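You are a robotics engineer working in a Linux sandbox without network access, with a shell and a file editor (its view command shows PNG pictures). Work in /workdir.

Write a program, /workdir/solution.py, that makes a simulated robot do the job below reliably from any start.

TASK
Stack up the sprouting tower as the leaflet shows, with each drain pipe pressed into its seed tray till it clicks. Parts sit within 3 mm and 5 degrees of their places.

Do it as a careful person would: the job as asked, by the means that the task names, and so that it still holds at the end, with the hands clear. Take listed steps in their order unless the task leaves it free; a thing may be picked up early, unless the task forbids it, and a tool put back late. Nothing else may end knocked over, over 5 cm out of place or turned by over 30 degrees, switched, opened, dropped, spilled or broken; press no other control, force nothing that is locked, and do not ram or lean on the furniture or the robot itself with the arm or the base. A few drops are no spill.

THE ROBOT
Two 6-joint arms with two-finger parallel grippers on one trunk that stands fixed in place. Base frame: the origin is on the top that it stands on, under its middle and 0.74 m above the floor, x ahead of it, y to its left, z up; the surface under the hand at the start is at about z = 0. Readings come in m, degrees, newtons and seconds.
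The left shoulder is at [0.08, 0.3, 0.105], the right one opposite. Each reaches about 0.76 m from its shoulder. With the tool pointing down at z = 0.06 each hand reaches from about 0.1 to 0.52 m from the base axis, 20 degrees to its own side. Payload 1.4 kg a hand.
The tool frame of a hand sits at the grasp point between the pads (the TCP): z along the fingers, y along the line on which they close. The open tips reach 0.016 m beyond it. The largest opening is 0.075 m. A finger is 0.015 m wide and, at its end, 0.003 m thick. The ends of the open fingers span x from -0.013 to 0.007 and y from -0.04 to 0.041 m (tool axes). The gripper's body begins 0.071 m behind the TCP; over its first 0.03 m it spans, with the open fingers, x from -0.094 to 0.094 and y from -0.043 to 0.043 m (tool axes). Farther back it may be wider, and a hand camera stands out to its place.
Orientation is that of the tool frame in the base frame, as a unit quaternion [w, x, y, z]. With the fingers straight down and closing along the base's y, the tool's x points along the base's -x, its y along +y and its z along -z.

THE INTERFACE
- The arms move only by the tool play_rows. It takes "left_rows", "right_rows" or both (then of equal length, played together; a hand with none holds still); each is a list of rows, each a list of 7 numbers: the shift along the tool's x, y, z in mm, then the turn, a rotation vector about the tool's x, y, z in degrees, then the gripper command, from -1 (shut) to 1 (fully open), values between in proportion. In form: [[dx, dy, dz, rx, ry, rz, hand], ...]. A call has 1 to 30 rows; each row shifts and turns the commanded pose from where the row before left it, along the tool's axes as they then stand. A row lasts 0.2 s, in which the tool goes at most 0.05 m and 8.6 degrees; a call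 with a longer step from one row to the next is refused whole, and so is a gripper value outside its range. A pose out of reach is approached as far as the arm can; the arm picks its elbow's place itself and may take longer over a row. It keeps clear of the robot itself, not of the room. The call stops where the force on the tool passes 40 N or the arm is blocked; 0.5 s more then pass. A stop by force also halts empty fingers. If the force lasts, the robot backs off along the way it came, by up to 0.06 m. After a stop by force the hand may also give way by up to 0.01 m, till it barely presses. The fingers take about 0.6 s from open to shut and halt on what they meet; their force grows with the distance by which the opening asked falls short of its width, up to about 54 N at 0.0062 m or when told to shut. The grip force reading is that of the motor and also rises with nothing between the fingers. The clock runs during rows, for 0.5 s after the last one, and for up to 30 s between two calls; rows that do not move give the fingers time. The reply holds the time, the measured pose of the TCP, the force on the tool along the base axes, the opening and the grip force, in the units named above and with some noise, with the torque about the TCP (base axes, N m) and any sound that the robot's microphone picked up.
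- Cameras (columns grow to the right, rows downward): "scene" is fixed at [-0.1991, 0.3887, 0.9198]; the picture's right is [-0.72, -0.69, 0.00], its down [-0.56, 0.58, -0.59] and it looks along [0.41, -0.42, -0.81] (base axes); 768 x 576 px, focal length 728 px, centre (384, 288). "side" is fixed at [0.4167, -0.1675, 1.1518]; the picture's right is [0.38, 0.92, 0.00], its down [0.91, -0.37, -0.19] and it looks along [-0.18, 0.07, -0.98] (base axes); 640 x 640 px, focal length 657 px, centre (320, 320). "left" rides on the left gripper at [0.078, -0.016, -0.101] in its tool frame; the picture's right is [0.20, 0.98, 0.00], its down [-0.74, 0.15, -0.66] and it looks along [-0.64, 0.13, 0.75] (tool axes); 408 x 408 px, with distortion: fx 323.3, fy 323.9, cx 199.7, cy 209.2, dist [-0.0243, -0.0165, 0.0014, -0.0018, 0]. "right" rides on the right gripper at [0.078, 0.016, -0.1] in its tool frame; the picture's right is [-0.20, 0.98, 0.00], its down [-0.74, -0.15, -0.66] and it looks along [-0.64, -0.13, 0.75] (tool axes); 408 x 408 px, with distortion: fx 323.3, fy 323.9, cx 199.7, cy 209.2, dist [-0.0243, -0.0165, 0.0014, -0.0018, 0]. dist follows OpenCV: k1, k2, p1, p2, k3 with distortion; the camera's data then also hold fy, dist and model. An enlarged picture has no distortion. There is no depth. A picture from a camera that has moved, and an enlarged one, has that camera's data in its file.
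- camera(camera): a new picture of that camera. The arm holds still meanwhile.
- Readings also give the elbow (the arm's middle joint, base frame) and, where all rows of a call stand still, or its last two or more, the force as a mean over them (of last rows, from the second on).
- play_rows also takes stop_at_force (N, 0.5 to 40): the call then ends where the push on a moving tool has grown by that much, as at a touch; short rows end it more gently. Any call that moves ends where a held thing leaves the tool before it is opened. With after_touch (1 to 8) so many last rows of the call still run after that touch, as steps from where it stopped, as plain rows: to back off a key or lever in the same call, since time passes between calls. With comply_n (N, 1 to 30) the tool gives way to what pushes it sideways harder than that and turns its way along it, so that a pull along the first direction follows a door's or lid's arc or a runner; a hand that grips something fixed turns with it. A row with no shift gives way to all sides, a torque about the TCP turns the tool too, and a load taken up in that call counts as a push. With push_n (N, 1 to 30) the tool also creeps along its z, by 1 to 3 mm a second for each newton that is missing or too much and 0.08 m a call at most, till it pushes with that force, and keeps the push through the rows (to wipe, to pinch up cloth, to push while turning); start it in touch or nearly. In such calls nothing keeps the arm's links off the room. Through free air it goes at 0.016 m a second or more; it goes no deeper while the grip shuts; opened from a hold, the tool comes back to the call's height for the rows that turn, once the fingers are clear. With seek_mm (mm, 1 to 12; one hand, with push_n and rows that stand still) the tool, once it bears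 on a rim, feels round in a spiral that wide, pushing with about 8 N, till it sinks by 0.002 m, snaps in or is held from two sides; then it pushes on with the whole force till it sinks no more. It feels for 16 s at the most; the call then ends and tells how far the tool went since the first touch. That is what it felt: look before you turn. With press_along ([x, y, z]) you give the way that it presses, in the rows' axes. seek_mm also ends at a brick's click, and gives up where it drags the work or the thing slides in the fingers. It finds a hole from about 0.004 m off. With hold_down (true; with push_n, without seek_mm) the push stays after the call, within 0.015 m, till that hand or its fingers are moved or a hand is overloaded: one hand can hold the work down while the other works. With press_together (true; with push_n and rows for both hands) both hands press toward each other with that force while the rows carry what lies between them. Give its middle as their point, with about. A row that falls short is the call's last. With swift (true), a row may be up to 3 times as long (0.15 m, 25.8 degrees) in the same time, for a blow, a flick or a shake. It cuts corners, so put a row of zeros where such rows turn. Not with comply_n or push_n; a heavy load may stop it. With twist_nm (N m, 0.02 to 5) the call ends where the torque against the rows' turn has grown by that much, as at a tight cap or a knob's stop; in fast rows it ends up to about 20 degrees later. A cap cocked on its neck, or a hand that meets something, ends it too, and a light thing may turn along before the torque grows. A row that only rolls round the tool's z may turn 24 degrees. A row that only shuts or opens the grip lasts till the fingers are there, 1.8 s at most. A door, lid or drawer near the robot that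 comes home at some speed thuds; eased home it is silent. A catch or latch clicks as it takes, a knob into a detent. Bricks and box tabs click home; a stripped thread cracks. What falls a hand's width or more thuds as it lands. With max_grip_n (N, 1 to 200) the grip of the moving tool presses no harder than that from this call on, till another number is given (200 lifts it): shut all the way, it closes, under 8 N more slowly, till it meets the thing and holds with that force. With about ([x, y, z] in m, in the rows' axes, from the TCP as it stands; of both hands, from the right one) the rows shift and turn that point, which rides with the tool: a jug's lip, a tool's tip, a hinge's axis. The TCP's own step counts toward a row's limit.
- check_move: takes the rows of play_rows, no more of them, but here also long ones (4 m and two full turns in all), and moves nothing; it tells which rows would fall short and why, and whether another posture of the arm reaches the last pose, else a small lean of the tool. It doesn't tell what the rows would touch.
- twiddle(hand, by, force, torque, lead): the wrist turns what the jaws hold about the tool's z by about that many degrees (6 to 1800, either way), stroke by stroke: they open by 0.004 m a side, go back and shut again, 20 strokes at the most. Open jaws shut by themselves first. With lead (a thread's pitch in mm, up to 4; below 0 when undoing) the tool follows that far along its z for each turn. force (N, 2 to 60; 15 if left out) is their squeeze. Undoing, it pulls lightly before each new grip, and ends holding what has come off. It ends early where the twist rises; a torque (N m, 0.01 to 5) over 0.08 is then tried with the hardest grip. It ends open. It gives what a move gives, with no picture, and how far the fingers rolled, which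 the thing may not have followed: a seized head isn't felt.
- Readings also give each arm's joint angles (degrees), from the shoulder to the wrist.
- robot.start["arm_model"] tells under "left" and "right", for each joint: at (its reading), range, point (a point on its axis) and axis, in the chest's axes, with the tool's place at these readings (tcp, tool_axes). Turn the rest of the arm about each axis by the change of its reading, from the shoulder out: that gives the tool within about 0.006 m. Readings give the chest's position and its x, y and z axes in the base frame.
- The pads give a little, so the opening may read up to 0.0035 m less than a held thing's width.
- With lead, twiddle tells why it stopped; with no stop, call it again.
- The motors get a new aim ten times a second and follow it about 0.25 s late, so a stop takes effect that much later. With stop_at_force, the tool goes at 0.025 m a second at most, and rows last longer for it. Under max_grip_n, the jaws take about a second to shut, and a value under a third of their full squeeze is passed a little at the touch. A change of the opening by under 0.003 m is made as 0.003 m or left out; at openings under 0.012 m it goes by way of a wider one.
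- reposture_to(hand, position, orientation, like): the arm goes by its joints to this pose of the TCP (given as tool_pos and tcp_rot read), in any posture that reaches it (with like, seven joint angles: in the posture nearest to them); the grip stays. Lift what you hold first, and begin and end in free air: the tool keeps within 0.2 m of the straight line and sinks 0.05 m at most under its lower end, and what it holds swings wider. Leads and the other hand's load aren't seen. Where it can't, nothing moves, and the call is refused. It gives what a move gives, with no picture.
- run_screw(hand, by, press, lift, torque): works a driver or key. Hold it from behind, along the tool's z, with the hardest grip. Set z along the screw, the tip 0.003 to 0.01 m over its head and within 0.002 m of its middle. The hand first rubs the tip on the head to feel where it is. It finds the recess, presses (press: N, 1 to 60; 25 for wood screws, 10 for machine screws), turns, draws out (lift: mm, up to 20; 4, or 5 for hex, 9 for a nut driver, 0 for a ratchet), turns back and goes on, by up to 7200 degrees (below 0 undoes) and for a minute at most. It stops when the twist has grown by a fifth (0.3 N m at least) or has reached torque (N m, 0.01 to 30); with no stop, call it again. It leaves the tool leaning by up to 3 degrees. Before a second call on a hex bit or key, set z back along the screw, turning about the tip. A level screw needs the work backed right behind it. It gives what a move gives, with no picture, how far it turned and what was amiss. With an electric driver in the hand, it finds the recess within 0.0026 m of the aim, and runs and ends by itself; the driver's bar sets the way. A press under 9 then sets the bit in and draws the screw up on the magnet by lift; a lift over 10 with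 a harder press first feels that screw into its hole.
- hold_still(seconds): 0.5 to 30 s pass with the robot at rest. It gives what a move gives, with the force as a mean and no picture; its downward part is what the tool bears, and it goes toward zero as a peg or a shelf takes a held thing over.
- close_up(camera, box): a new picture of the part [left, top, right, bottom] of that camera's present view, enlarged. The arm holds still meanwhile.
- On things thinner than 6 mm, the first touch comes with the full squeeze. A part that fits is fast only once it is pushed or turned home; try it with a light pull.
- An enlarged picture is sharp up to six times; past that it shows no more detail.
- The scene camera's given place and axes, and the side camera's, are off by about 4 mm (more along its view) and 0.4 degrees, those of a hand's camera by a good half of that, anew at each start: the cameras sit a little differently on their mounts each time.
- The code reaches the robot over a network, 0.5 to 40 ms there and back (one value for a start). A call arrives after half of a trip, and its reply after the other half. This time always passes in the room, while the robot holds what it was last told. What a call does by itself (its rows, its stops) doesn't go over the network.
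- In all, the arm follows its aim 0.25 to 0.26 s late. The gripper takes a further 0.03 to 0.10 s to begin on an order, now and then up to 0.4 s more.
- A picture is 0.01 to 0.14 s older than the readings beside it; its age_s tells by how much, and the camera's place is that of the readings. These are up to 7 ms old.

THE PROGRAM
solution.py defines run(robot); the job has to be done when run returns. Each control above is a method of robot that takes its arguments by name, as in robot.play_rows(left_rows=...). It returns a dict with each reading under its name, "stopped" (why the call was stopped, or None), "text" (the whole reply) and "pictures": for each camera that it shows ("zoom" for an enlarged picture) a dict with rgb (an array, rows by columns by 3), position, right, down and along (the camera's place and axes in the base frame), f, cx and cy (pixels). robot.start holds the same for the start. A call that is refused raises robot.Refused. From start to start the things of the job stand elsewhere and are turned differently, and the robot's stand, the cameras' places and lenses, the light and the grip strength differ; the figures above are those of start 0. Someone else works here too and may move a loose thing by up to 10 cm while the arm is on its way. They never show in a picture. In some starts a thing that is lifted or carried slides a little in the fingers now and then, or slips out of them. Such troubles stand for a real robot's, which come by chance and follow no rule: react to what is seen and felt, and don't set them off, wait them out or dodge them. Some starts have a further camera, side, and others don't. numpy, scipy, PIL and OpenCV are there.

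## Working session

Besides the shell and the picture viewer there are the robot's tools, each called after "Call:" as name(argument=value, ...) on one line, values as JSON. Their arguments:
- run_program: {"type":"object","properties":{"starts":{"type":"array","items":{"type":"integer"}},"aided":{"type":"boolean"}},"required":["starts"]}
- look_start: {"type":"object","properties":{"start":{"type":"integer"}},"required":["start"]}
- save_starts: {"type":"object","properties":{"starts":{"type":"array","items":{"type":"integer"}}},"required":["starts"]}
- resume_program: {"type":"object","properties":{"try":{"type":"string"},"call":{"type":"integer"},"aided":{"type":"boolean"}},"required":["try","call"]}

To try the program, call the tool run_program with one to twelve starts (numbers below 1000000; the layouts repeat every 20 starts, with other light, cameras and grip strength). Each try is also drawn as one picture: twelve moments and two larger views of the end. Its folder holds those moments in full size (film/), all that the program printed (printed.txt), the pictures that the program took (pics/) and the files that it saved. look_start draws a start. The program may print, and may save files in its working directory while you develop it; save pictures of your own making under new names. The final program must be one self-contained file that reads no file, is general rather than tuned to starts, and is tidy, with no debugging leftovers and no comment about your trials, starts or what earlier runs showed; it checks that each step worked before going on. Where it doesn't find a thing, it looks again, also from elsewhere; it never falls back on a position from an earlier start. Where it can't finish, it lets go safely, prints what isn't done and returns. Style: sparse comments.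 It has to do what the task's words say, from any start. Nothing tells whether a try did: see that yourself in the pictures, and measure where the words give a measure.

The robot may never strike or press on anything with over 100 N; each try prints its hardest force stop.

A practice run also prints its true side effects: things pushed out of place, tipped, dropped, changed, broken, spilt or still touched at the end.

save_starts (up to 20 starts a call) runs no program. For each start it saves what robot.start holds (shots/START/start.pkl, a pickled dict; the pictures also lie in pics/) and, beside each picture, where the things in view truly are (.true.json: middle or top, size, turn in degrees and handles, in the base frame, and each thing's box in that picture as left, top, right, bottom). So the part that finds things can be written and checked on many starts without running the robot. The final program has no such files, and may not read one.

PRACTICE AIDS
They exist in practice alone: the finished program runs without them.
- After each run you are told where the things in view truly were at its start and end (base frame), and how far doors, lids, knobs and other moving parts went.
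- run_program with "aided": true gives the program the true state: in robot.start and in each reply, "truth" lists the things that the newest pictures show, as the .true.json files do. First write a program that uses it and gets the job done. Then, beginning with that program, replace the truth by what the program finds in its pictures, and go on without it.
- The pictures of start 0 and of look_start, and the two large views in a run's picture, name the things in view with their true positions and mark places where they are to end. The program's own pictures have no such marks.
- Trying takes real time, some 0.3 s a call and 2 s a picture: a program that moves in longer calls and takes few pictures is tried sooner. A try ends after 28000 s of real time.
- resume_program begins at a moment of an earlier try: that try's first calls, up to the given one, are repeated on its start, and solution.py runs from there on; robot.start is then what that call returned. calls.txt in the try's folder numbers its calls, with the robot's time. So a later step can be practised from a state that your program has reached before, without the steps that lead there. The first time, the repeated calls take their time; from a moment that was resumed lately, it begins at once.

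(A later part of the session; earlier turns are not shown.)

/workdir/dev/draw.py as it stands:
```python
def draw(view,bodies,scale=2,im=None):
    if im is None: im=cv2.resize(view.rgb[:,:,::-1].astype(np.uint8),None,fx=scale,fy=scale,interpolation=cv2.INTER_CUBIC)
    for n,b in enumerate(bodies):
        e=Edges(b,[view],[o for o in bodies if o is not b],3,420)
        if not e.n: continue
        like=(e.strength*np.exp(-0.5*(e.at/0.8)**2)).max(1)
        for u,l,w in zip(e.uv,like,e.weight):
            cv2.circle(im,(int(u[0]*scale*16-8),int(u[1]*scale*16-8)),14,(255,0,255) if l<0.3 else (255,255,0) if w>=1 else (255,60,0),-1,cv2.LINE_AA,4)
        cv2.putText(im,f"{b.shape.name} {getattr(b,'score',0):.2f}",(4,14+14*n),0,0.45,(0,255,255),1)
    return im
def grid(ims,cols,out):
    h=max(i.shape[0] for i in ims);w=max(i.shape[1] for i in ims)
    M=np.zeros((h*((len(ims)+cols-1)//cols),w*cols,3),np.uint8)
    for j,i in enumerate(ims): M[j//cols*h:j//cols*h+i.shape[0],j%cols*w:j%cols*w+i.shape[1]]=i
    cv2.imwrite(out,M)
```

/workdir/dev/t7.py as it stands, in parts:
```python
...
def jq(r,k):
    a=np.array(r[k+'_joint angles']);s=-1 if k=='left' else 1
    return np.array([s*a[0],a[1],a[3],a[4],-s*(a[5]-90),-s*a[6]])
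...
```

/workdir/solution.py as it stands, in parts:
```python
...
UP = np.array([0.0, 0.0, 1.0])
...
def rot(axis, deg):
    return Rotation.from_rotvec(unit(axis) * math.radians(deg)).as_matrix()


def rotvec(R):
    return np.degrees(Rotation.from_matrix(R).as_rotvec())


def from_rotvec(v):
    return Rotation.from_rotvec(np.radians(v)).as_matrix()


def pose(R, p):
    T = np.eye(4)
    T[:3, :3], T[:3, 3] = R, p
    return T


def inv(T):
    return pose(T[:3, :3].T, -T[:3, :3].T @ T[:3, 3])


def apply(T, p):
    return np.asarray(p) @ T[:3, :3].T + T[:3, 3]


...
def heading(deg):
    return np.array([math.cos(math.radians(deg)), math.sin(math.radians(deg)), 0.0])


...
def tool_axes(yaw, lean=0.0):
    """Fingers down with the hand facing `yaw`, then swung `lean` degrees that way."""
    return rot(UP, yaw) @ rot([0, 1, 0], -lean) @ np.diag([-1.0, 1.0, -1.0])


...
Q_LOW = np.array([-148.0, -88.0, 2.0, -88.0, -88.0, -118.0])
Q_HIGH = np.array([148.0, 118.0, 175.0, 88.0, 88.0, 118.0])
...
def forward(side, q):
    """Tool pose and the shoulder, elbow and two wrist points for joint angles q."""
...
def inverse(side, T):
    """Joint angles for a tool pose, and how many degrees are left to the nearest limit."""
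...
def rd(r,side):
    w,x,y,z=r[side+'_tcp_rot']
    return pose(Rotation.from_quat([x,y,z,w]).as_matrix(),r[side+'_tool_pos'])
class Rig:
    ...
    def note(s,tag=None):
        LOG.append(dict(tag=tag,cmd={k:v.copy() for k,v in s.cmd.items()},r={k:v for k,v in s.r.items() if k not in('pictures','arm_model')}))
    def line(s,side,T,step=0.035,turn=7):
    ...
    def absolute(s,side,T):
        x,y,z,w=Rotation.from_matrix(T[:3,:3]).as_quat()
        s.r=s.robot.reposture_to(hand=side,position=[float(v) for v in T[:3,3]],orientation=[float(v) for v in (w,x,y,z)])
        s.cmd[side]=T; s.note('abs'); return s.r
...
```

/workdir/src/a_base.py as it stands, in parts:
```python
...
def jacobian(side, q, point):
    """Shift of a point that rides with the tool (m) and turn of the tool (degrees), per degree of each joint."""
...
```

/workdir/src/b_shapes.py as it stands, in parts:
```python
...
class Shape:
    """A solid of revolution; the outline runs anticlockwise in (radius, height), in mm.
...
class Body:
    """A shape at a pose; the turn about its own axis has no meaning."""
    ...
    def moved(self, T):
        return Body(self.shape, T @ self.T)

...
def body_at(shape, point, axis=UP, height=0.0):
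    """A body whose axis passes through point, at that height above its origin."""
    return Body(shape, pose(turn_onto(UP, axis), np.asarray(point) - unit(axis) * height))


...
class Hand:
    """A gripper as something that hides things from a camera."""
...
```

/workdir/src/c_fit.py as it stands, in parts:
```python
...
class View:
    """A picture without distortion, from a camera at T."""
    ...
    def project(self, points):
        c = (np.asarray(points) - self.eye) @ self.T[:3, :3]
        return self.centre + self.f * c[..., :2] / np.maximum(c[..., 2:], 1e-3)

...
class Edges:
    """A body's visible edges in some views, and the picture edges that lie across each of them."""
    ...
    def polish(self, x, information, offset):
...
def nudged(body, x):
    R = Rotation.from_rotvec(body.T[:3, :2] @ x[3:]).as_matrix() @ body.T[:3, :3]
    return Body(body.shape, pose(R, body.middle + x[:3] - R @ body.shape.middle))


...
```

```bash
cd /workdir; cat > src/d_arm.py <<'E'


# ---------------------------------------------------------------- one arm

OPEN = 0.075
STICTION = np.array([0.3, 0.7, 1.0, 0.9, 0.7, 0.8])
JITTER = np.array([0.12, 0.18, 0.18, 0.12, 0.1, 0.1])
JOINT_SETS = [[j for j in range(6) if k >> j & 1] for k in range(1, 64)]


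class Setback(Exception):
    """A step went wrong in a way that a fresh look and another try may put right."""


def between(A, B, s):
    turn = from_rotvec(rotvec(A[:3, :3].T @ B[:3, :3]) * s)
    return pose(A[:3, :3] @ turn, A[:3, 3] + (B[:3, 3] - A[:3, 3]) * s)


def shifted(T, d):
    return pose(T[:3, :3], T[:3, 3] + d)


def steps_between(A, B, shift, turn):
    return max(np.linalg.norm(B[:3, 3] - A[:3, 3]) / shift, np.linalg.norm(rotvec(A[:3, :3].T @ B[:3, :3])) / turn)


def line(A, B, shift=0.012, turn=3.0):
    n = max(1, math.ceil(steps_between(A, B, shift, turn)))
    return [between(A, B, (i + 1) / n) for i in range(n)]


def camera_pose(picture):
    axes = np.array([picture["right"], picture["down"], picture["along"]], float).T
    return pose(Rotation.from_matrix(axes).as_matrix(), picture["position"])


class Camera:
    def __init__(self, robot, name):
        picture = robot.start["pictures"][name]
        self.robot, self.name = robot, name
        self.lens = {k: picture[k] for k in ("f", "cx", "cy", "rgb")}
        self.T = camera_pose(picture)

    def frame(self, T, points):
        """The part of the picture that shows these points from the camera pose T, or all of it."""
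        view = View(self.lens, T)
        low, high = np.zeros(2), view.size
        if points is not None:
            uv = view.project(points)
            half = np.maximum(((uv.max(0) - uv.min(0)) / view.size).max() / 2, 1 / 12) * view.size
            half = np.minimum(half, view.size / 2)
            middle = np.clip((uv.max(0) + uv.min(0)) / 2, half, view.size - half)
            low, high = middle - half, middle + half
        return [int(round(v)) for v in (*low, *high)]

    def shoot(self, T, points=None):
        return self.robot.close_up(camera=self.name, box=self.frame(T, points))["pictures"]["zoom"]


class Arm:
    """Moves one arm in spite of its joints' friction: each joint is aimed past its goal by what it takes to slip."""

    def __init__(self, robot, side):
        self.robot, self.side = robot, side
        self.camera = Camera(robot, side)
        self.read(robot.start)
        self.aim, self.grip = self.T, 1.0
        self.given_mount = inv(self.T) @ self.camera.T
        self.mount = self.given_mount
        self.slip = np.array([-STICTION, STICTION])

    def read(self, reply):
        w, x, y, z = reply[self.side + "_tcp_rot"]
        self.T = pose(Rotation.from_quat([x, y, z, w]).as_matrix(), reply[self.side + "_tool_pos"])
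        a, s = reply[self.side + "_joint angles"], 1 if self.side == "right" else -1
        self.q = np.array([s * a[0], a[1], a[3], a[4], s * (90 - a[5]), -s * a[6]], float)
        self.opening = reply[self.side + "_grip_width"]
        self.reply = reply

    def sync(self):
        """Make the aim known again, by setting it to where the tool is."""
        x, y, z, w = map(float, Rotation.from_matrix(self.T[:3, :3]).as_quat())
        self.aim = self.T
        try:
            self.read(self.robot.reposture_to(hand=self.side, position=self.T[:3, 3].tolist(), orientation=[w, x, y, z]))
        except self.robot.Refused:
            pass

    def play(self, aims, grips=None, **options):
        rows, poses, last = [], [], self.aim
        for i, aim in enumerate(aims):
            for T in line(last, aim, 0.048, 8.3):
                step, last = inv(last) @ T, T
                rows.append([*map(float, step[:3, 3] * 1e3), *map(float, rotvec(step[:3, :3])),
                             self.grip if grips is None else float(grips[i])])
                poses.append(T)
        self.grip = rows[-1][6]
        size = math.ceil(len(rows) / math.ceil(len(rows) / 30))
        for i in range(0, len(rows), size):
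            self.read(self.robot.play_rows(**{self.side + "_rows": rows[i:i + size]}, **options))
            self.aim = poses[i:i + size][-1]
            if self.reply["stopped"]:
                reason = self.reply["stopped"]
                self.sync()
                raise Setback(f"the {self.side} arm stopped: {reason}")

    def lead(self):
        return inverse(self.side, self.aim)[0] - self.q

    def follow(self, path, rest=1, **options):
        """Go through a list of joint angles, one for each row."""
        lead, last, aims = np.clip(self.lead(), *self.slip), self.q, []
        for q in path:
            moving = np.abs(q - last) > 0.04
            lead = np.where(moving, np.where(q > last, self.slip[1], self.slip[0]), lead)
            last = np.where(moving, q, last)
            aims.append(forward(self.side, np.clip(q + lead, Q_LOW, Q_HIGH))[0])
        self.play(aims + aims[-1:] * rest, **options)

    def glide(self, goal, shift=0.012, rest=1, **options):
        self.follow([inverse(self.side, T)[0] for T in line(self.T, goal, shift, shift * 250)], rest, **options)

    def jog(self, change, rest=0, learn=True):
        """Turn the joints whose change isn't zero, and leave the others slack."""
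        before = self.q
        lead = np.where(change > 0, self.slip[1], np.where(change < 0, self.slip[0], self.slip.mean(0)))
        self.play([forward(self.side, np.clip(before + change + lead, Q_LOW, Q_HIGH))[0]] * (1 + rest))
        for j in np.flatnonzero(change) if learn else ():
            way = int(change[j] > 0)
            gain = 0.5 if abs(self.q[j] - before[j]) > 0.12 else 0.8
            edge = self.slip[way, j] + gain * np.clip(before[j] + change[j] - self.q[j], -0.5, 0.5)
            self.slip[way, j] = np.clip(edge, (2 * way - 1) * STICTION[j] - 0.9, (2 * way - 1) * STICTION[j] + 0.9)

    def error(self, goal, point):
        return np.r_[apply(goal, point) - apply(self.T, point), rotvec(goal[:3, :3] @ self.T[:3, :3].T)]

    def settle(self, goal, point=(0, 0, 0), across=0.0006, along=0.0012, turn=1.0, axis=UP, tries=7, learn=True):
        """Bring a point of the tool to its place at the goal, with as few joints as will do."""
        W = np.eye(6) / turn
        W[:3, :3] = np.eye(3) / across + np.outer(axis, axis) * (1 / along - 1 / across)
        for n in range(tries + 1):
            e = W @ self.error(goal, point)
            good = max(np.linalg.norm(e[:3]), np.linalg.norm(e[3:])) < 1
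            if good or n == tries:
                return good
            J = W @ jacobian(self.side, self.q, apply(self.T, point))
            noise = (J ** 2).sum(0) * JITTER ** 2
            options = []
            for js in JOINT_SETS:
                change = np.zeros(6)
                change[js] = np.linalg.solve(J[:, js].T @ J[:, js] + 0.05 * np.eye(len(js)), J[:, js].T @ e)
                options.append((((e - J @ change) ** 2).sum() + 0.5 * noise[js].sum() + 0.05 * change @ change, js, change))
            change = min(options, key=lambda o: o[0])[2]
            self.jog(change, int(np.abs(change).max() > 0.8), learn)

    def relax(self):
        return forward(self.side, self.q + self.slip.mean(0))[0]

    def set_opening(self, opening, **options):
        self.grip = float(np.clip(2 * opening / OPEN - 1, -1, 1))
        self.play([self.aim], **options)

    def look(self, points=None, hiders=()):
        picture = self.camera.shoot(self.T @ self.mount, points)
        self.T = camera_pose(picture) @ inv(self.given_mount)
        return View(picture, self.T @ self.mount, [Hand(self.T, self.opening, self.blind), *hiders])

    blind = 0.004


def hull(body, margin):
    """Points round a body, for framing it in a picture."""
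    a = np.linspace(0, 2 * np.pi, 12, endpoint=False)
    r, s = body.shape.radius + margin, body.shape
    return apply(body.T, [(r * math.cos(t), r * math.sin(t), z) for t in a for z in (s.low - margin, s.high + margin)])
E
cat > dev/rec.py <<'E'
import time, os, pickle
np.set_printoptions(precision=3,suppress=True,linewidth=170)
LOG=[]
class Rec:
    def __init__(s,robot): s._r=robot; s.start=robot.start; s.Refused=robot.Refused; s.n=0; s.tag=None
    def __getattr__(s,name):
        f=getattr(s._r,name)
        def call(**k):
            s.n+=1
            r=f(**k)
            LOG.append(dict(n=s.n,tag=s.tag,call=name,args=k,r=r))
            return r
        return call
def save(): pickle.dump(LOG,open('log.pkl','wb'))
E
cat > dev/p4.py <<'E'
def run(robot):
    robot=Rec(robot)
    try: main(robot)
    finally: save()
def main(robot):
    L,R=Arm(robot,'left'),Arm(robot,'right'); side=Camera(robot,'side')
    L.sync();R.sync()
    def fine(arm,T,**k):
        n=robot.n; ok=arm.settle(T,**k); e=arm.error(T,np.zeros(3)); print('  settle',ok,robot.n-n,e[:3]*1e3,e[3:])
    def go(arm,T,s=0.03):
        assert inverse(arm.side,T)[1]>0,(T,inverse(arm.side,T))
        arm.glide(T,s,2); e=arm.error(T,np.zeros(3)); print('go',e[:3]*1e3,e[3:])
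    def pick(arm,shape,c,G,opening):
        b=body_at(shape,c,UP,shape.middle[2])
        arm.set_opening(opening)
        for h in (0.06,0.015):
            T=shifted(G(b),UP*h); go(arm,T)
            b=fit(b,[arm.look(hull(b,0.01))],0.005,3); print(shape.name,b.score,(b.middle-c)*1e3,b.axis)
        fine(arm,shifted(G(b),UP*0.012)); go(arm,G(b),0.006); fine(arm,G(b))
        arm.look()
        arm.set_opening(0); print('opening',arm.opening,arm.reply[arm.side+'_gripper_force'])
        G0=arm.T; held=b.moved(inv(arm.T))
        go(arm,shifted(arm.T,UP*0.05),0.015); arm.look()
        return held,G0
    def show(arm,held,yaw,P,leans):
        for lean in leans:
            T=pose(tool_axes(yaw,lean),P); go(arm,T); arm.play([arm.aim]*3)
            b=held.moved(arm.T); robot.tag=(held.shape.name,b.T)
            side.shoot(side.T,hull(b,0.018))
            robot.tag=None
    def put(arm,G0,opening):
        go(arm,pose(G0[:3,:3]@rot([0,1,0],0),G0[:3,3]+UP*0.1)); go(arm,shifted(G0,UP*0.001),0.012); arm.set_opening(opening); go(arm,shifted(G0,UP*0.09),0.015)
    go(R,pose(tool_axes(0,15),[0.3,-0.3,0.16]))
    h,G0=pick(R,LID,[0.243,-0.303,0.024],lambda b:pose(tool_axes(0,10),b.at(0.03)),0.05)
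    go(R,pose(tool_axes(0,40),[0.33,-0.3,0.2])); show(R,h,0,[0.44,-0.3,0.34],(97,125)); go(R,pose(tool_axes(0,40),[0.33,-0.3,0.2])); put(R,G0,0.05)
    h,G0=pick(R,MESH,[0.387,-0.303,0.017],lambda b:pose(tool_axes(0,10),b.at(0.022)),0.06)
    go(R,pose(tool_axes(0,40),[0.33,-0.3,0.2])); show(R,h,0,[0.44,-0.3,0.34],(97,125)); go(R,pose(tool_axes(0,40),[0.33,-0.3,0.2])); put(R,G0,0.06)
    go(R,pose(tool_axes(-10,25),[0.3,-0.35,0.18]))
    go(L,pose(tool_axes(-20,20),[0.33,0.2,0.16]))
    h,G0=pick(L,TRAY,[0.387,0.043,0.032],lambda b:pose(tool_axes(-45,15),b.at(0.048)+heading(45)*0.0565),0.03)
    go(L,pose(tool_axes(-30,40),[0.35,0.15,0.22])); show(L,h,-20,[0.44,0.15,0.33],(100,130)); go(L,pose(tool_axes(-30,40),[0.35,0.15,0.22])); put(L,G0,0.03)
    h,G0=pick(L,BELL,[0.191,0.123,0.0215],lambda b:pose(tool_axes(-50,5),b.at(0.033)),0.05)
    go(L,pose(tool_axes(-30,40),[0.35,0.15,0.22])); show(L,h,-20,[0.44,0.15,0.33],(92,135))
    print(L.slip,R.slip)
E
cat src/[a-d]_*.py dev/rec.py dev/p4.py > solution.py
```

```text
(no output)
```

Call:
run_program(starts=[0])

```text
start 0: the program crashed; ended at 92 s after 79 calls; force stops 0; side effects: sprout tray2 is still touched; picture: runs/006_start0/film.png
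truly, at the start (base frame, m): sprouter basin middle [0.261, -0.133, 0.023], turned -29.0 degrees; seed tray middle [0.245, 0.259, 0.031], turned 52.0 degrees; seed mesh middle [0.387, -0.303, 0.017], turned -90.0 degrees; siphon bell middle [0.191, 0.123, 0.022], turned -147.0 degrees; seed tray middle [0.452, 0.25, 0.029], turned 93.0 degrees; seed mesh middle [0.382, -0.492, 0.017], turned -115.0 degrees; siphon bell middle [0.214, 0.073, 0.022], turned -138.0 degrees; seed tray middle [0.387, 0.043, 0.032], turned -90.0 degrees; seed mesh middle [0.172, -0.484, 0.016], turned -130.0 degrees; siphon bell middle [0.434, 0.133, 0.022], turned 91.0 degrees; sprouter lid middle [0.243, -0.303, 0.024], turned -90.0 degrees; drain pipe middle [0.21, 0.029, 0.015], turned -40.0 degrees; drain pipe middle [0.356, 0.153, 0.015], turned -44.0 degrees; drain pipe middle [0.306, 0.014, 0.015], turned -38.0 degrees; sprouting tower mesh board middle [0.315, -0.375, 0.004], turned -90.0 degrees; sprouting tower tray board middle [0.315, 0.115, 0.009], turned -90.0 degrees
truly, at the end (base frame, m): sprouter basin middle [0.261, -0.133, 0.023], turned -29.0 degrees; seed tray middle [0.245, 0.259, 0.031], turned 52.0 degrees; seed mesh middle [0.387, -0.303, 0.017], turned -90.0 degrees; siphon bell middle [0.191, 0.123, 0.022], turned -147.0 degrees; seed tray middle [0.452, 0.25, 0.029], turned 93.0 degrees; seed mesh middle [0.382, -0.492, 0.017], turned -115.0 degrees; siphon bell middle [0.214, 0.073, 0.022], turned -138.0 degrees; seed tray middle [0.437, 0.089, 0.316], turned -98.0 degrees; seed mesh middle [0.172, -0.484, 0.016], turned -130.0 degrees; siphon bell middle [0.434, 0.133, 0.022], turned 91.0 degrees; sprouter lid middle [0.243, -0.304, 0.024], turned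 -90.0 degrees; drain pipe middle [0.21, 0.029, 0.015], turned -40.0 degrees; drain pipe middle [0.356, 0.153, 0.015], turned -44.0 degrees; drain pipe middle [0.306, 0.014, 0.015], turned -38.0 degrees; sprouting tower mesh board middle [0.315, -0.375, 0.004], turned -90.0 degrees; sprouting tower tray board middle [0.315, 0.115, 0.009], turned -90.0 degrees
819  0.779 -0.236] [-0.001 -0.008  1.   ]
go [-0.893  1.281 -0.237] [0.218 0.212 0.134]
mesh 0.6832135403981267 [ 2.48  -1.506 -0.641] [-0.006 -0.001  1.   ]
  settle True 4 [ 0.3   -0.316 -0.641] [ 0.591 -0.711 -0.178]
go [ 0.1   -0.416 -0.741] [ 0.01   0.327 -0.114]
  settle True 0 [ 0.1   -0.416 -0.741] [ 0.01   0.327 -0.114]
opening 0.0329 53.5
go [0.9 0.8 3.2] [ 0.25  -0.923 -0.208]
go [ 1.3  0.7 -4.5] [0.068 0.857 0.147]
go [-3.  -3.1  3.3] [-0.208 -0.838 -0.581]
go [-2.3  0.4  5.9] [ 0.26  -1.307  0.252]
go [ 0.4 -1.6  4. ] [-0.353 -0.592 -0.372]
go [ 1.3  0.7 -0.1] [ 0.353 -0.456 -0.084]
go [ 0.4 -0.3 -1. ] [-0.104  0.228 -0.124]
go [1.1 0.3 2.4] [ 0.104 -0.457  0.124]
go [-0.2 -1.4 -3.6] [-0.161  0.521 -0.06 ]
go [-0.9 -1.3  1.1] [ 0.296 -0.171  0.055]
go [ 0.652 -0.648  0.7  ] [-0.181  0.125 -0.073]
tray 0.5671371318881483 [ 1.646 -2.878 -0.84 ] [0.021 0.01  1.   ]
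go [ 2.212 -1.793  1.954] [-0.247  0.045  0.186]
tray 0.5983983721222241 [ 5.486 -5.512 -3.113] [-0.005  0.019  1.   ]
  settle True 7 [0.508 0.107 0.083] [0.82  0.464 0.033]
go [ 2.408 -0.893  0.183] [-0.046 -0.439 -0.052]
  settle True 3 [-0.292 -0.393 -0.317] [ 0.369  0.266 -0.035]
opening 0.0028 54.8
go [ 1.3 -2.3  3.1] [-0.743 -0.569  0.047]
go [ 3.2 -2.2  2.5] [-0.597 -0.907  0.083]
go [-2.9 -0.8 17.1] [-1.458 -2.991 -0.118]
Traceback (most recent call last):
  File "solution.py", line 666, in run
    try: main(robot)
         ~~~~^^^^^^^
  File "solution.py", line 704, in main
    go(L,pose(tool_axes(-30,40),[0.35,0.15,0.22])); show(L,h,-20,[0.44,0.15,0.33],(100,130)); go(L,pose(tool_axes(-30,40),[0.35,0.15,0.22])); put(L,G0,0.03)
                                                    ~~~~^^^^^^^^^^^^^^^^^^^^^^^^^^^^^^^^^^^^
  File "solution.py", line 690, in show
    T=pose(tool_axes(yaw,lean),P); go(arm,T); arm.play([arm.aim]*3)
                                   ~~^^^^^^^
  File "solution.py", line 674, in go
    assert inverse(arm.side,T)[1]>0,(T,inverse(arm.side,T))
           ^^^^^^^^^^^^^^^^^^^^^^^^
AssertionError: (array([[ 0.604,  0.342,  0.72 ,  0.44 ],
       [-0.22 ,  0.94 , -0.262,  0.15 ],
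       [-0.766,  0.   ,  0.643,  0.33 ],
       [ 0.   ,  0.   ,  0.   ,  1.   ]]), (array([-22.489,  -4.232, 147.087, -92.882,   1.907,  -1.601]), -4.88180841824591))
```

```bash
cd /workdir; cat > dev/load.py <<'E'
import glob
for _f in sorted(glob.glob('/workdir/src/[a-y]_*.py'))+['/workdir/dev/rec.py','/workdir/dev/draw.py','/workdir/dev/plot.py']: exec(compile(open(_f).read(),_f,'exec'))
E
cat > dev/t8.py <<'E'
exec(open('dev/load.py').read())
L=[e for e in pickle.load(open('runs/006_start0/log.pkl','rb')) if e['tag']]
ims=[]
for e in L:
    p=e['r']['pictures']['zoom'];ims.append((255*(p['rgb'][:,:,::-1]/255.)**0.8).astype(np.uint8))
grid(ims,3,'/tmp/a.png')
E
python3 dev/t8.py; head -12 runs/006_start0/printed.txt
```

```text
go [-0.1 -1.4  0.6] [0.099 0.174 0.129]
go [-1.2 -0.1  0.3] [0.    0.098 0.   ]
lid 0.6384700621193509 [ 2.985 -0.355  1.644] [ 0.004 -0.005  1.   ]
go [1.337 0.878 1.943] [-0.114 -0.244 -0.01 ]
lid 0.5099249354423407 [ 2.962 -1.006  1.758] [ 0.014 -0.013  1.   ]
  settle True 2 [0.164 0.308 0.555] [-0.01  -0.244  0.114]
go [-0.136 -0.192  0.555] [ 0.124 -0.13  -0.104]
  settle True 0 [-0.136 -0.192  0.555] [ 0.124 -0.13  -0.104]
opening 0.0224 54.3
go [1.4 0.1 0.7] [ 0.03  -0.352 -0.342]
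go [ 3.  -0.6  4.3] [ 0.    -0.739  0.   ]
go [ 2.4 -0.7  7.1] [ 0.267 -1.409 -0.389]
```

View /tmp/a.png

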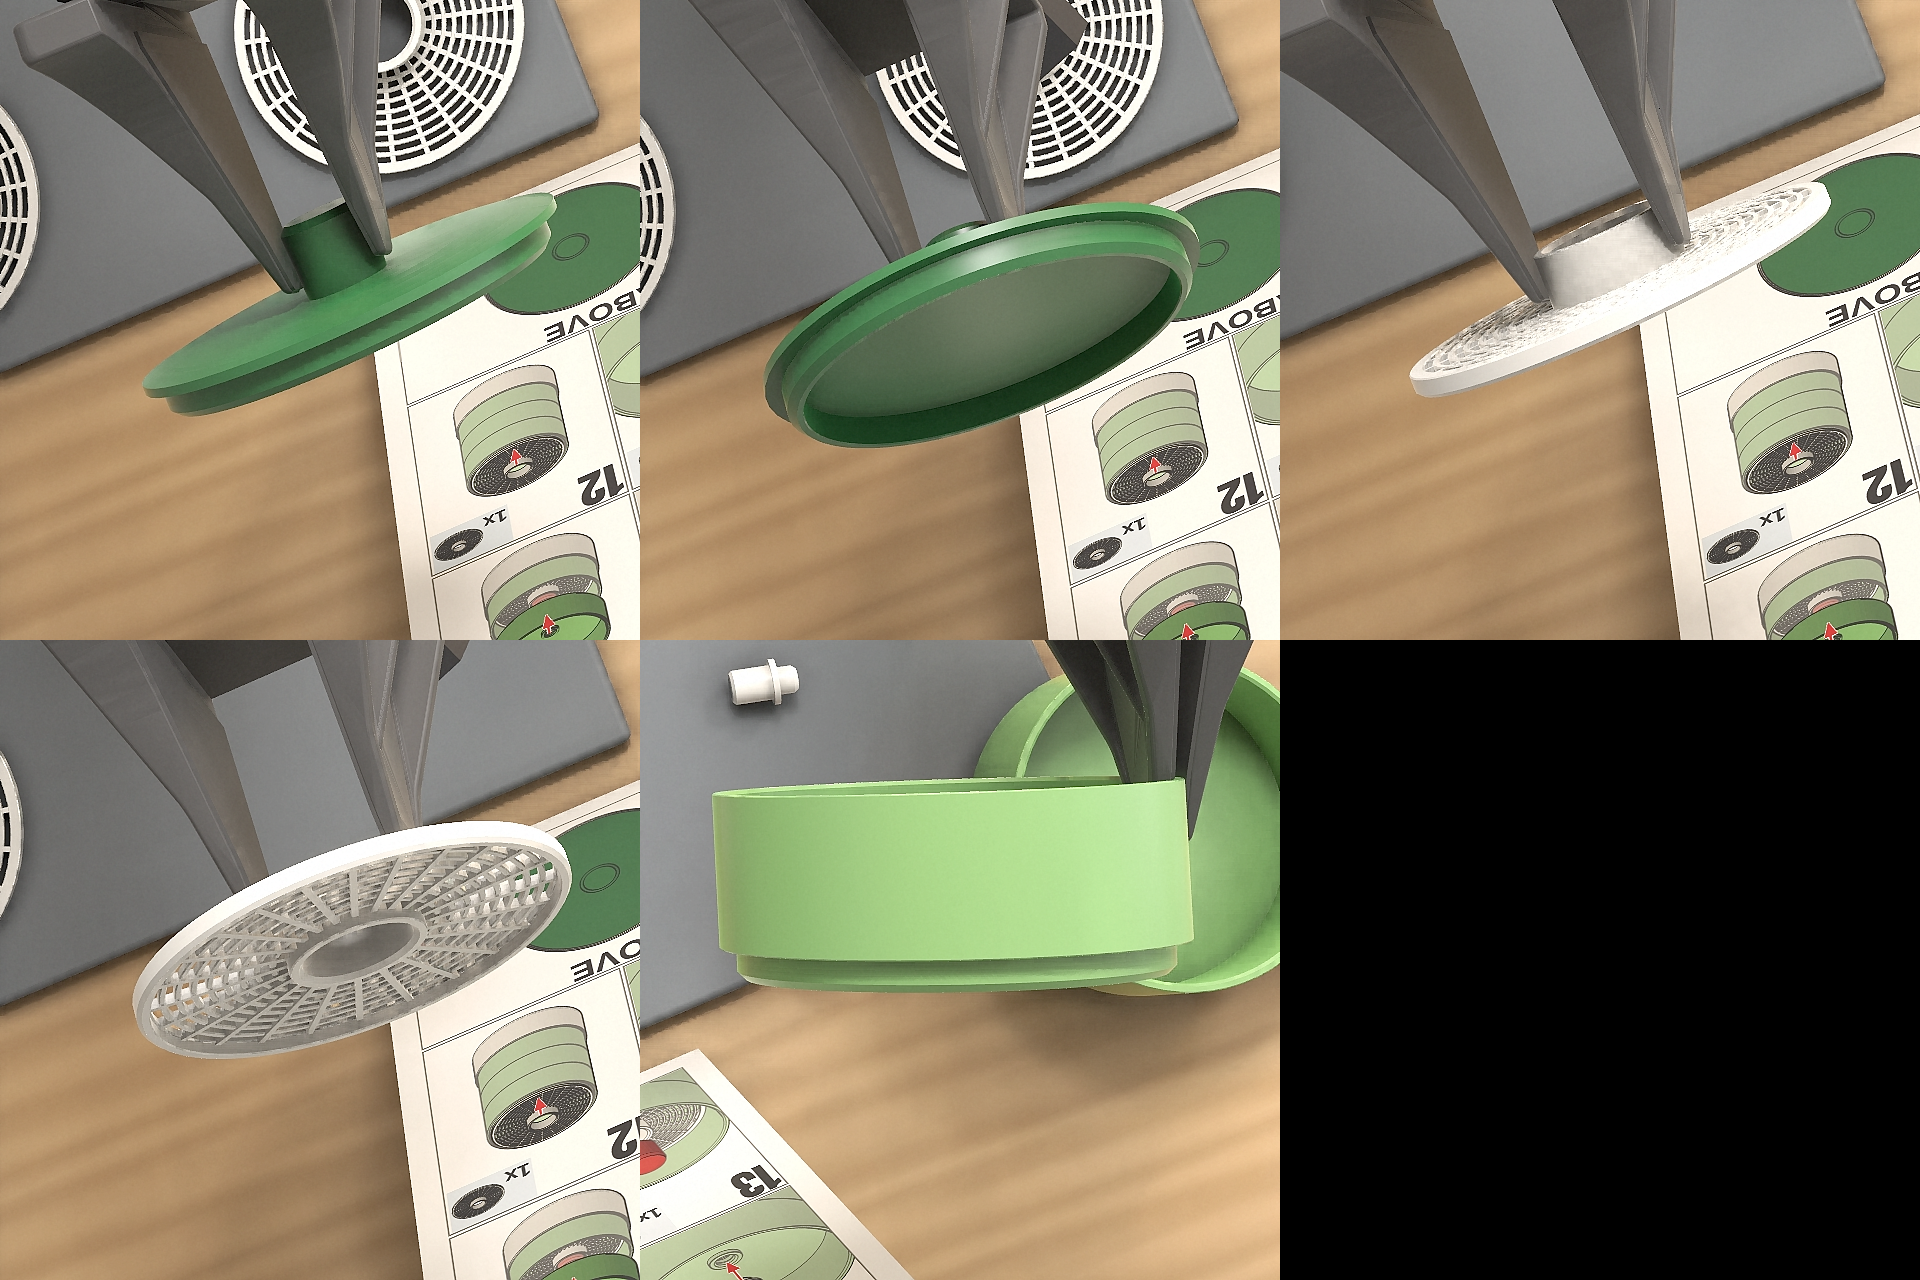

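```bash
cd /workdir; cat > dev/dims.py <<'E'
exec(open('dev/load.py').read())
import json,sys
from PIL import Image
def rd(r,side):
    w,x,y,z=r[side+'_tcp_rot']; return pose(Rotation.from_quat([x,y,z,w]).as_matrix(),r[side+'_tool_pos'])
def fileview(f):
    p=json.load(open(f+'.json'));p['rgb']=np.array(Image.open(f+'.png').convert('RGB'));return View(p,camera_pose(p))
M={
'tray':(lambda rf,hf,cf,ri,ci,co,zf,rb,zb,rh,ch:Shape('tray','green',[(rh,0),(rf-cf,0,0.1),(rf,cf,0.1),(rf,hf),(58,hf),(58,48-co,0.2),(58-co,48,0.3),(ri+ci,48,0.3),(ri,48-ci,0.2),(ri,zf),(rb,zf,0.1),(rb,zb,0.4),(rh+ch,zb,0.4),(rh,zb-ch,0.4)]),dict(rf=54.3,hf=8,cf=1.5,ri=55,ci=0.8,co=0.3,zf=9,rb=9,zb=13,rh=5,ch=0.5)),
'lid':(lambda rf,hf,cf,t,zc,rk,ck:Shape('lid','dark green',[(0,hf),(rf-3,hf),(rf-3,0),(rf-cf,0,0.1),(rf,cf,0.1),(rf,hf),(58,hf,0.2),(58,hf+t,0.2),(rk,zc,0.2),(rk,32-ck,0.4),(rk-ck,32,0.4),(0,32)]),dict(rf=54.3,hf=8,cf=1.5,t=3,zc=14,rk=11.5,ck=1.5)),
'basin':(lambda ri,ci,co,cb,zf:Shape('basin','white',[(0,0),(60-cb,0),(60,cb),(60,46-co,0.2),(60-co,46,0.3),(ri+ci,46,0.3),(ri,46-ci,0.3),(ri,zf,0.1),(0,zf)]),dict(ri=55,ci=1.2,co=0.3,cb=0.7,zf=3)),
'mesh':(lambda R,t,ro,ri,c:Shape('mesh','white',[(ri,0),(R,0,0.2),(R,t,0.2),(ro,t),(ro,18,0.3),(ri+c,18,0.3),(ri,18-c,0.3)]),dict(R=53.5,t=5,ro=17,ri=14,c=0.8)),
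'bell':(lambda cr,cz,cb:Shape('bell','red',[(0,25),(11,25),(11,0,0.6),(13-cb,0,0.3),(13,cb),(13,27-cz,0.3),(13-cr,27,0.3),(0,27)]),dict(cr=1.5,cz=2.5,cb=0.4)),
'pipe':(lambda rp,cp,cz,hp,tf,rt,ct:Shape('pipe','white',[(0,0),(rp-cp,0,0.4),(rp,cz,0.4),(rp,hp,0.2),(8,hp,0.5),(8,hp+tf,0.5),(rt,hp+tf,0.2),(rt,23-ct),(rt-ct,23),(4,23,0.7),(4,12),(0,12)]),dict(rp=4.8,cp=1.4,cz=1.4,hp=7,tf=2,rt=6,ct=0.6)),
}
L5=[e for e in pickle.load(open('runs/005_start0/log.pkl','rb')) if 'pic' in e]
def h5(i,side): e=L5[i];return View(e['pic'],camera_pose(e['pic']),[Hand(rd(e['r'],side),0.075,0.004)])
L6=pickle.load(open('runs/006_start0/log.pkl','rb'))
S6=[]
for e in L6:
    if 'time_s' in e['r']: last=e['r']
    if e['tag']: p=e['r']['pictures']['zoom'];k='left' if e['tag'][0]=='tray' else 'right';S6.append((View(p,camera_pose(p),[Hand(rd(last,k),last[k+'_grip_width'],0.005)]),e['tag'][1]))
Z=lambda i:fileview(f'runs/002_start0/pics/00{i}_zoom')
def up(c,h): return pose(np.eye(3),np.array(c)-[0,0,h/2])
def ly(c,yaw): return body_at(PIPE,c,rot(UP,yaw-60)@rot([0,1,0],98)@UP,0.0115).T
D={'tray':[(h5(20,'left'),up([0.387,0.043,0.032],.048)),(Z(8),up([0.387,0.043,0.032],.048)),S6[4]],
'lid':[(h5(24,'right'),up([0.243,-0.303,0.024],.032)),(Z(7),up([0.243,-0.303,0.024],.032)),S6[0],S6[1]],
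'basin':[(h5(26,'right'),up([0.261,-0.133,0.023],.046)),(Z(9),up([0.261,-0.133,0.023],.046))],
'mesh':[(h5(22,'right'),up([0.387,-0.303,0.017],.018)),(Z(7),up([0.387,-0.303,0.017],.018)),S6[2],S6[3]],
'bell':[(h5(18,'left'),up([0.214,0.073,0.0215],.027)),(Z(6),up([0.214,0.073,0.0215],.027)),(Z(6),up([0.191,0.123,0.0215],.027))],
'pipe':[(h5(12,'left'),ly([0.356,0.153,0.015],-44)),(h5(14,'left'),ly([0.356,0.153,0.015],-44))]}
from scipy.optimize import minimize
for name in sys.argv[1:]:
    mk,p0=M[name];keys=list(p0);x=np.array([p0[k] for k in keys],float)
    B=[max([fit(fit(Body(mk(*x),T),[v],s,4),[v],0.002,2) for s in (0.004,0.008,0.012)],key=lambda b:b.score) for v,T in D[name]]
    def ev(x):
        sh=mk(*x);out=[]
        for (v,_),b in zip(D[name],B):
            bb=Body(sh,b.T);e=Edges(bb,[v],[],5,500);sc,xx,H=e.polish(np.zeros(5),np.diag([1e4]*3+[100]*2),np.zeros(5));nb=nudged(bb,xx)
            nb.score=(e.weight*(e.strength*np.exp(-0.5*((e.at-(e.J@xx)[:,None])/1.1)**2)).max(1)).sum()/e.weight.sum();out.append(nb)
        return np.mean([b.score for b in out]),out
    best,B=ev(x)
    for st in (1.0,0.5,0.5,0.25,0.25,0.12):
        for i in range(len(x)):
            for d in (st,-st,2*st,-2*st):
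                y=x.copy();y[i]+=d
                if y[i]<0.1: continue
                s,b=ev(y)
                if s>best+1e-3: best,B,x=s,b,y
    print(name,round(best,3),dict(zip(keys,np.round(x,2).tolist())),[round(b.score,2) for b in B])
    ims=[]
    for (v,_),b in zip(D[name],B):
        im=draw(v,[b],2);u=v.project(hull(b,0.003))*2;a=np.maximum(u.min(0),0).astype(int);c=u.max(0).astype(int);im=im[a[1]:c[1],a[0]:c[0]]
        ims.append(cv2.resize(im,None,fx=min(1,760/im.shape[1]),fy=min(1,760/im.shape[1]),interpolation=cv2.INTER_AREA))
    grid(ims,2,f'/tmp/d_{name}.png')
E
(python3 dev/dims.py tray basin bell & python3 dev/dims.py lid mesh pipe; wait)
```

```text
lid 0.636 {'rf': 54.8, 'hf': 8.0, 'cf': 2.0, 't': 2.5, 'zc': 14.5, 'rk': 11.88, 'ck': 2.5} [np.float64(0.64), np.float64(0.67), np.float64(0.63), np.float64(0.61)]
mesh 0.82 {'R': 55.0, 't': 4.0, 'ro': 17.5, 'ri': 14.0, 'c': 3.8} [np.float64(0.89), np.float64(0.87), np.float64(0.7), np.float64(0.83)]
pipe 0.884 {'rp': 4.8, 'cp': 1.15, 'cz': 1.65, 'hp': 7.0, 'tf': 2.12, 'rt': 6.0, 'ct': 1.1} [np.float64(0.87), np.float64(0.89)]
tray 0.734 {'rf': 53.3, 'hf': 8.0, 'cf': 1.0, 'ri': 55.0, 'ci': 1.05, 'co': 0.18, 'zf': 11.38, 'rb': 8.62, 'zb': 16.0, 'rh': 5.0, 'ch': 1.38} [np.float64(0.74), np.float64(0.77), np.float64(0.69)]
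basin 0.718 {'ri': 54.75, 'ci': 0.2, 'co': 0.18, 'cb': 4.2, 'zf': 7.12} [np.float64(0.69), np.float64(0.74)]
bell 0.874 {'cr': 1.0, 'cz': 3.5, 'cb': 2.9} [np.float64(0.88), np.float64(0.87), np.float64(0.87)]/workdir/src/b_shapes.py:17: RuntimeWarning: invalid value encountered in divide
  self.normal = np.c_[d[:, 1], -d[:, 0]] / np.linalg.norm(d, axis=1)[:, None]
```

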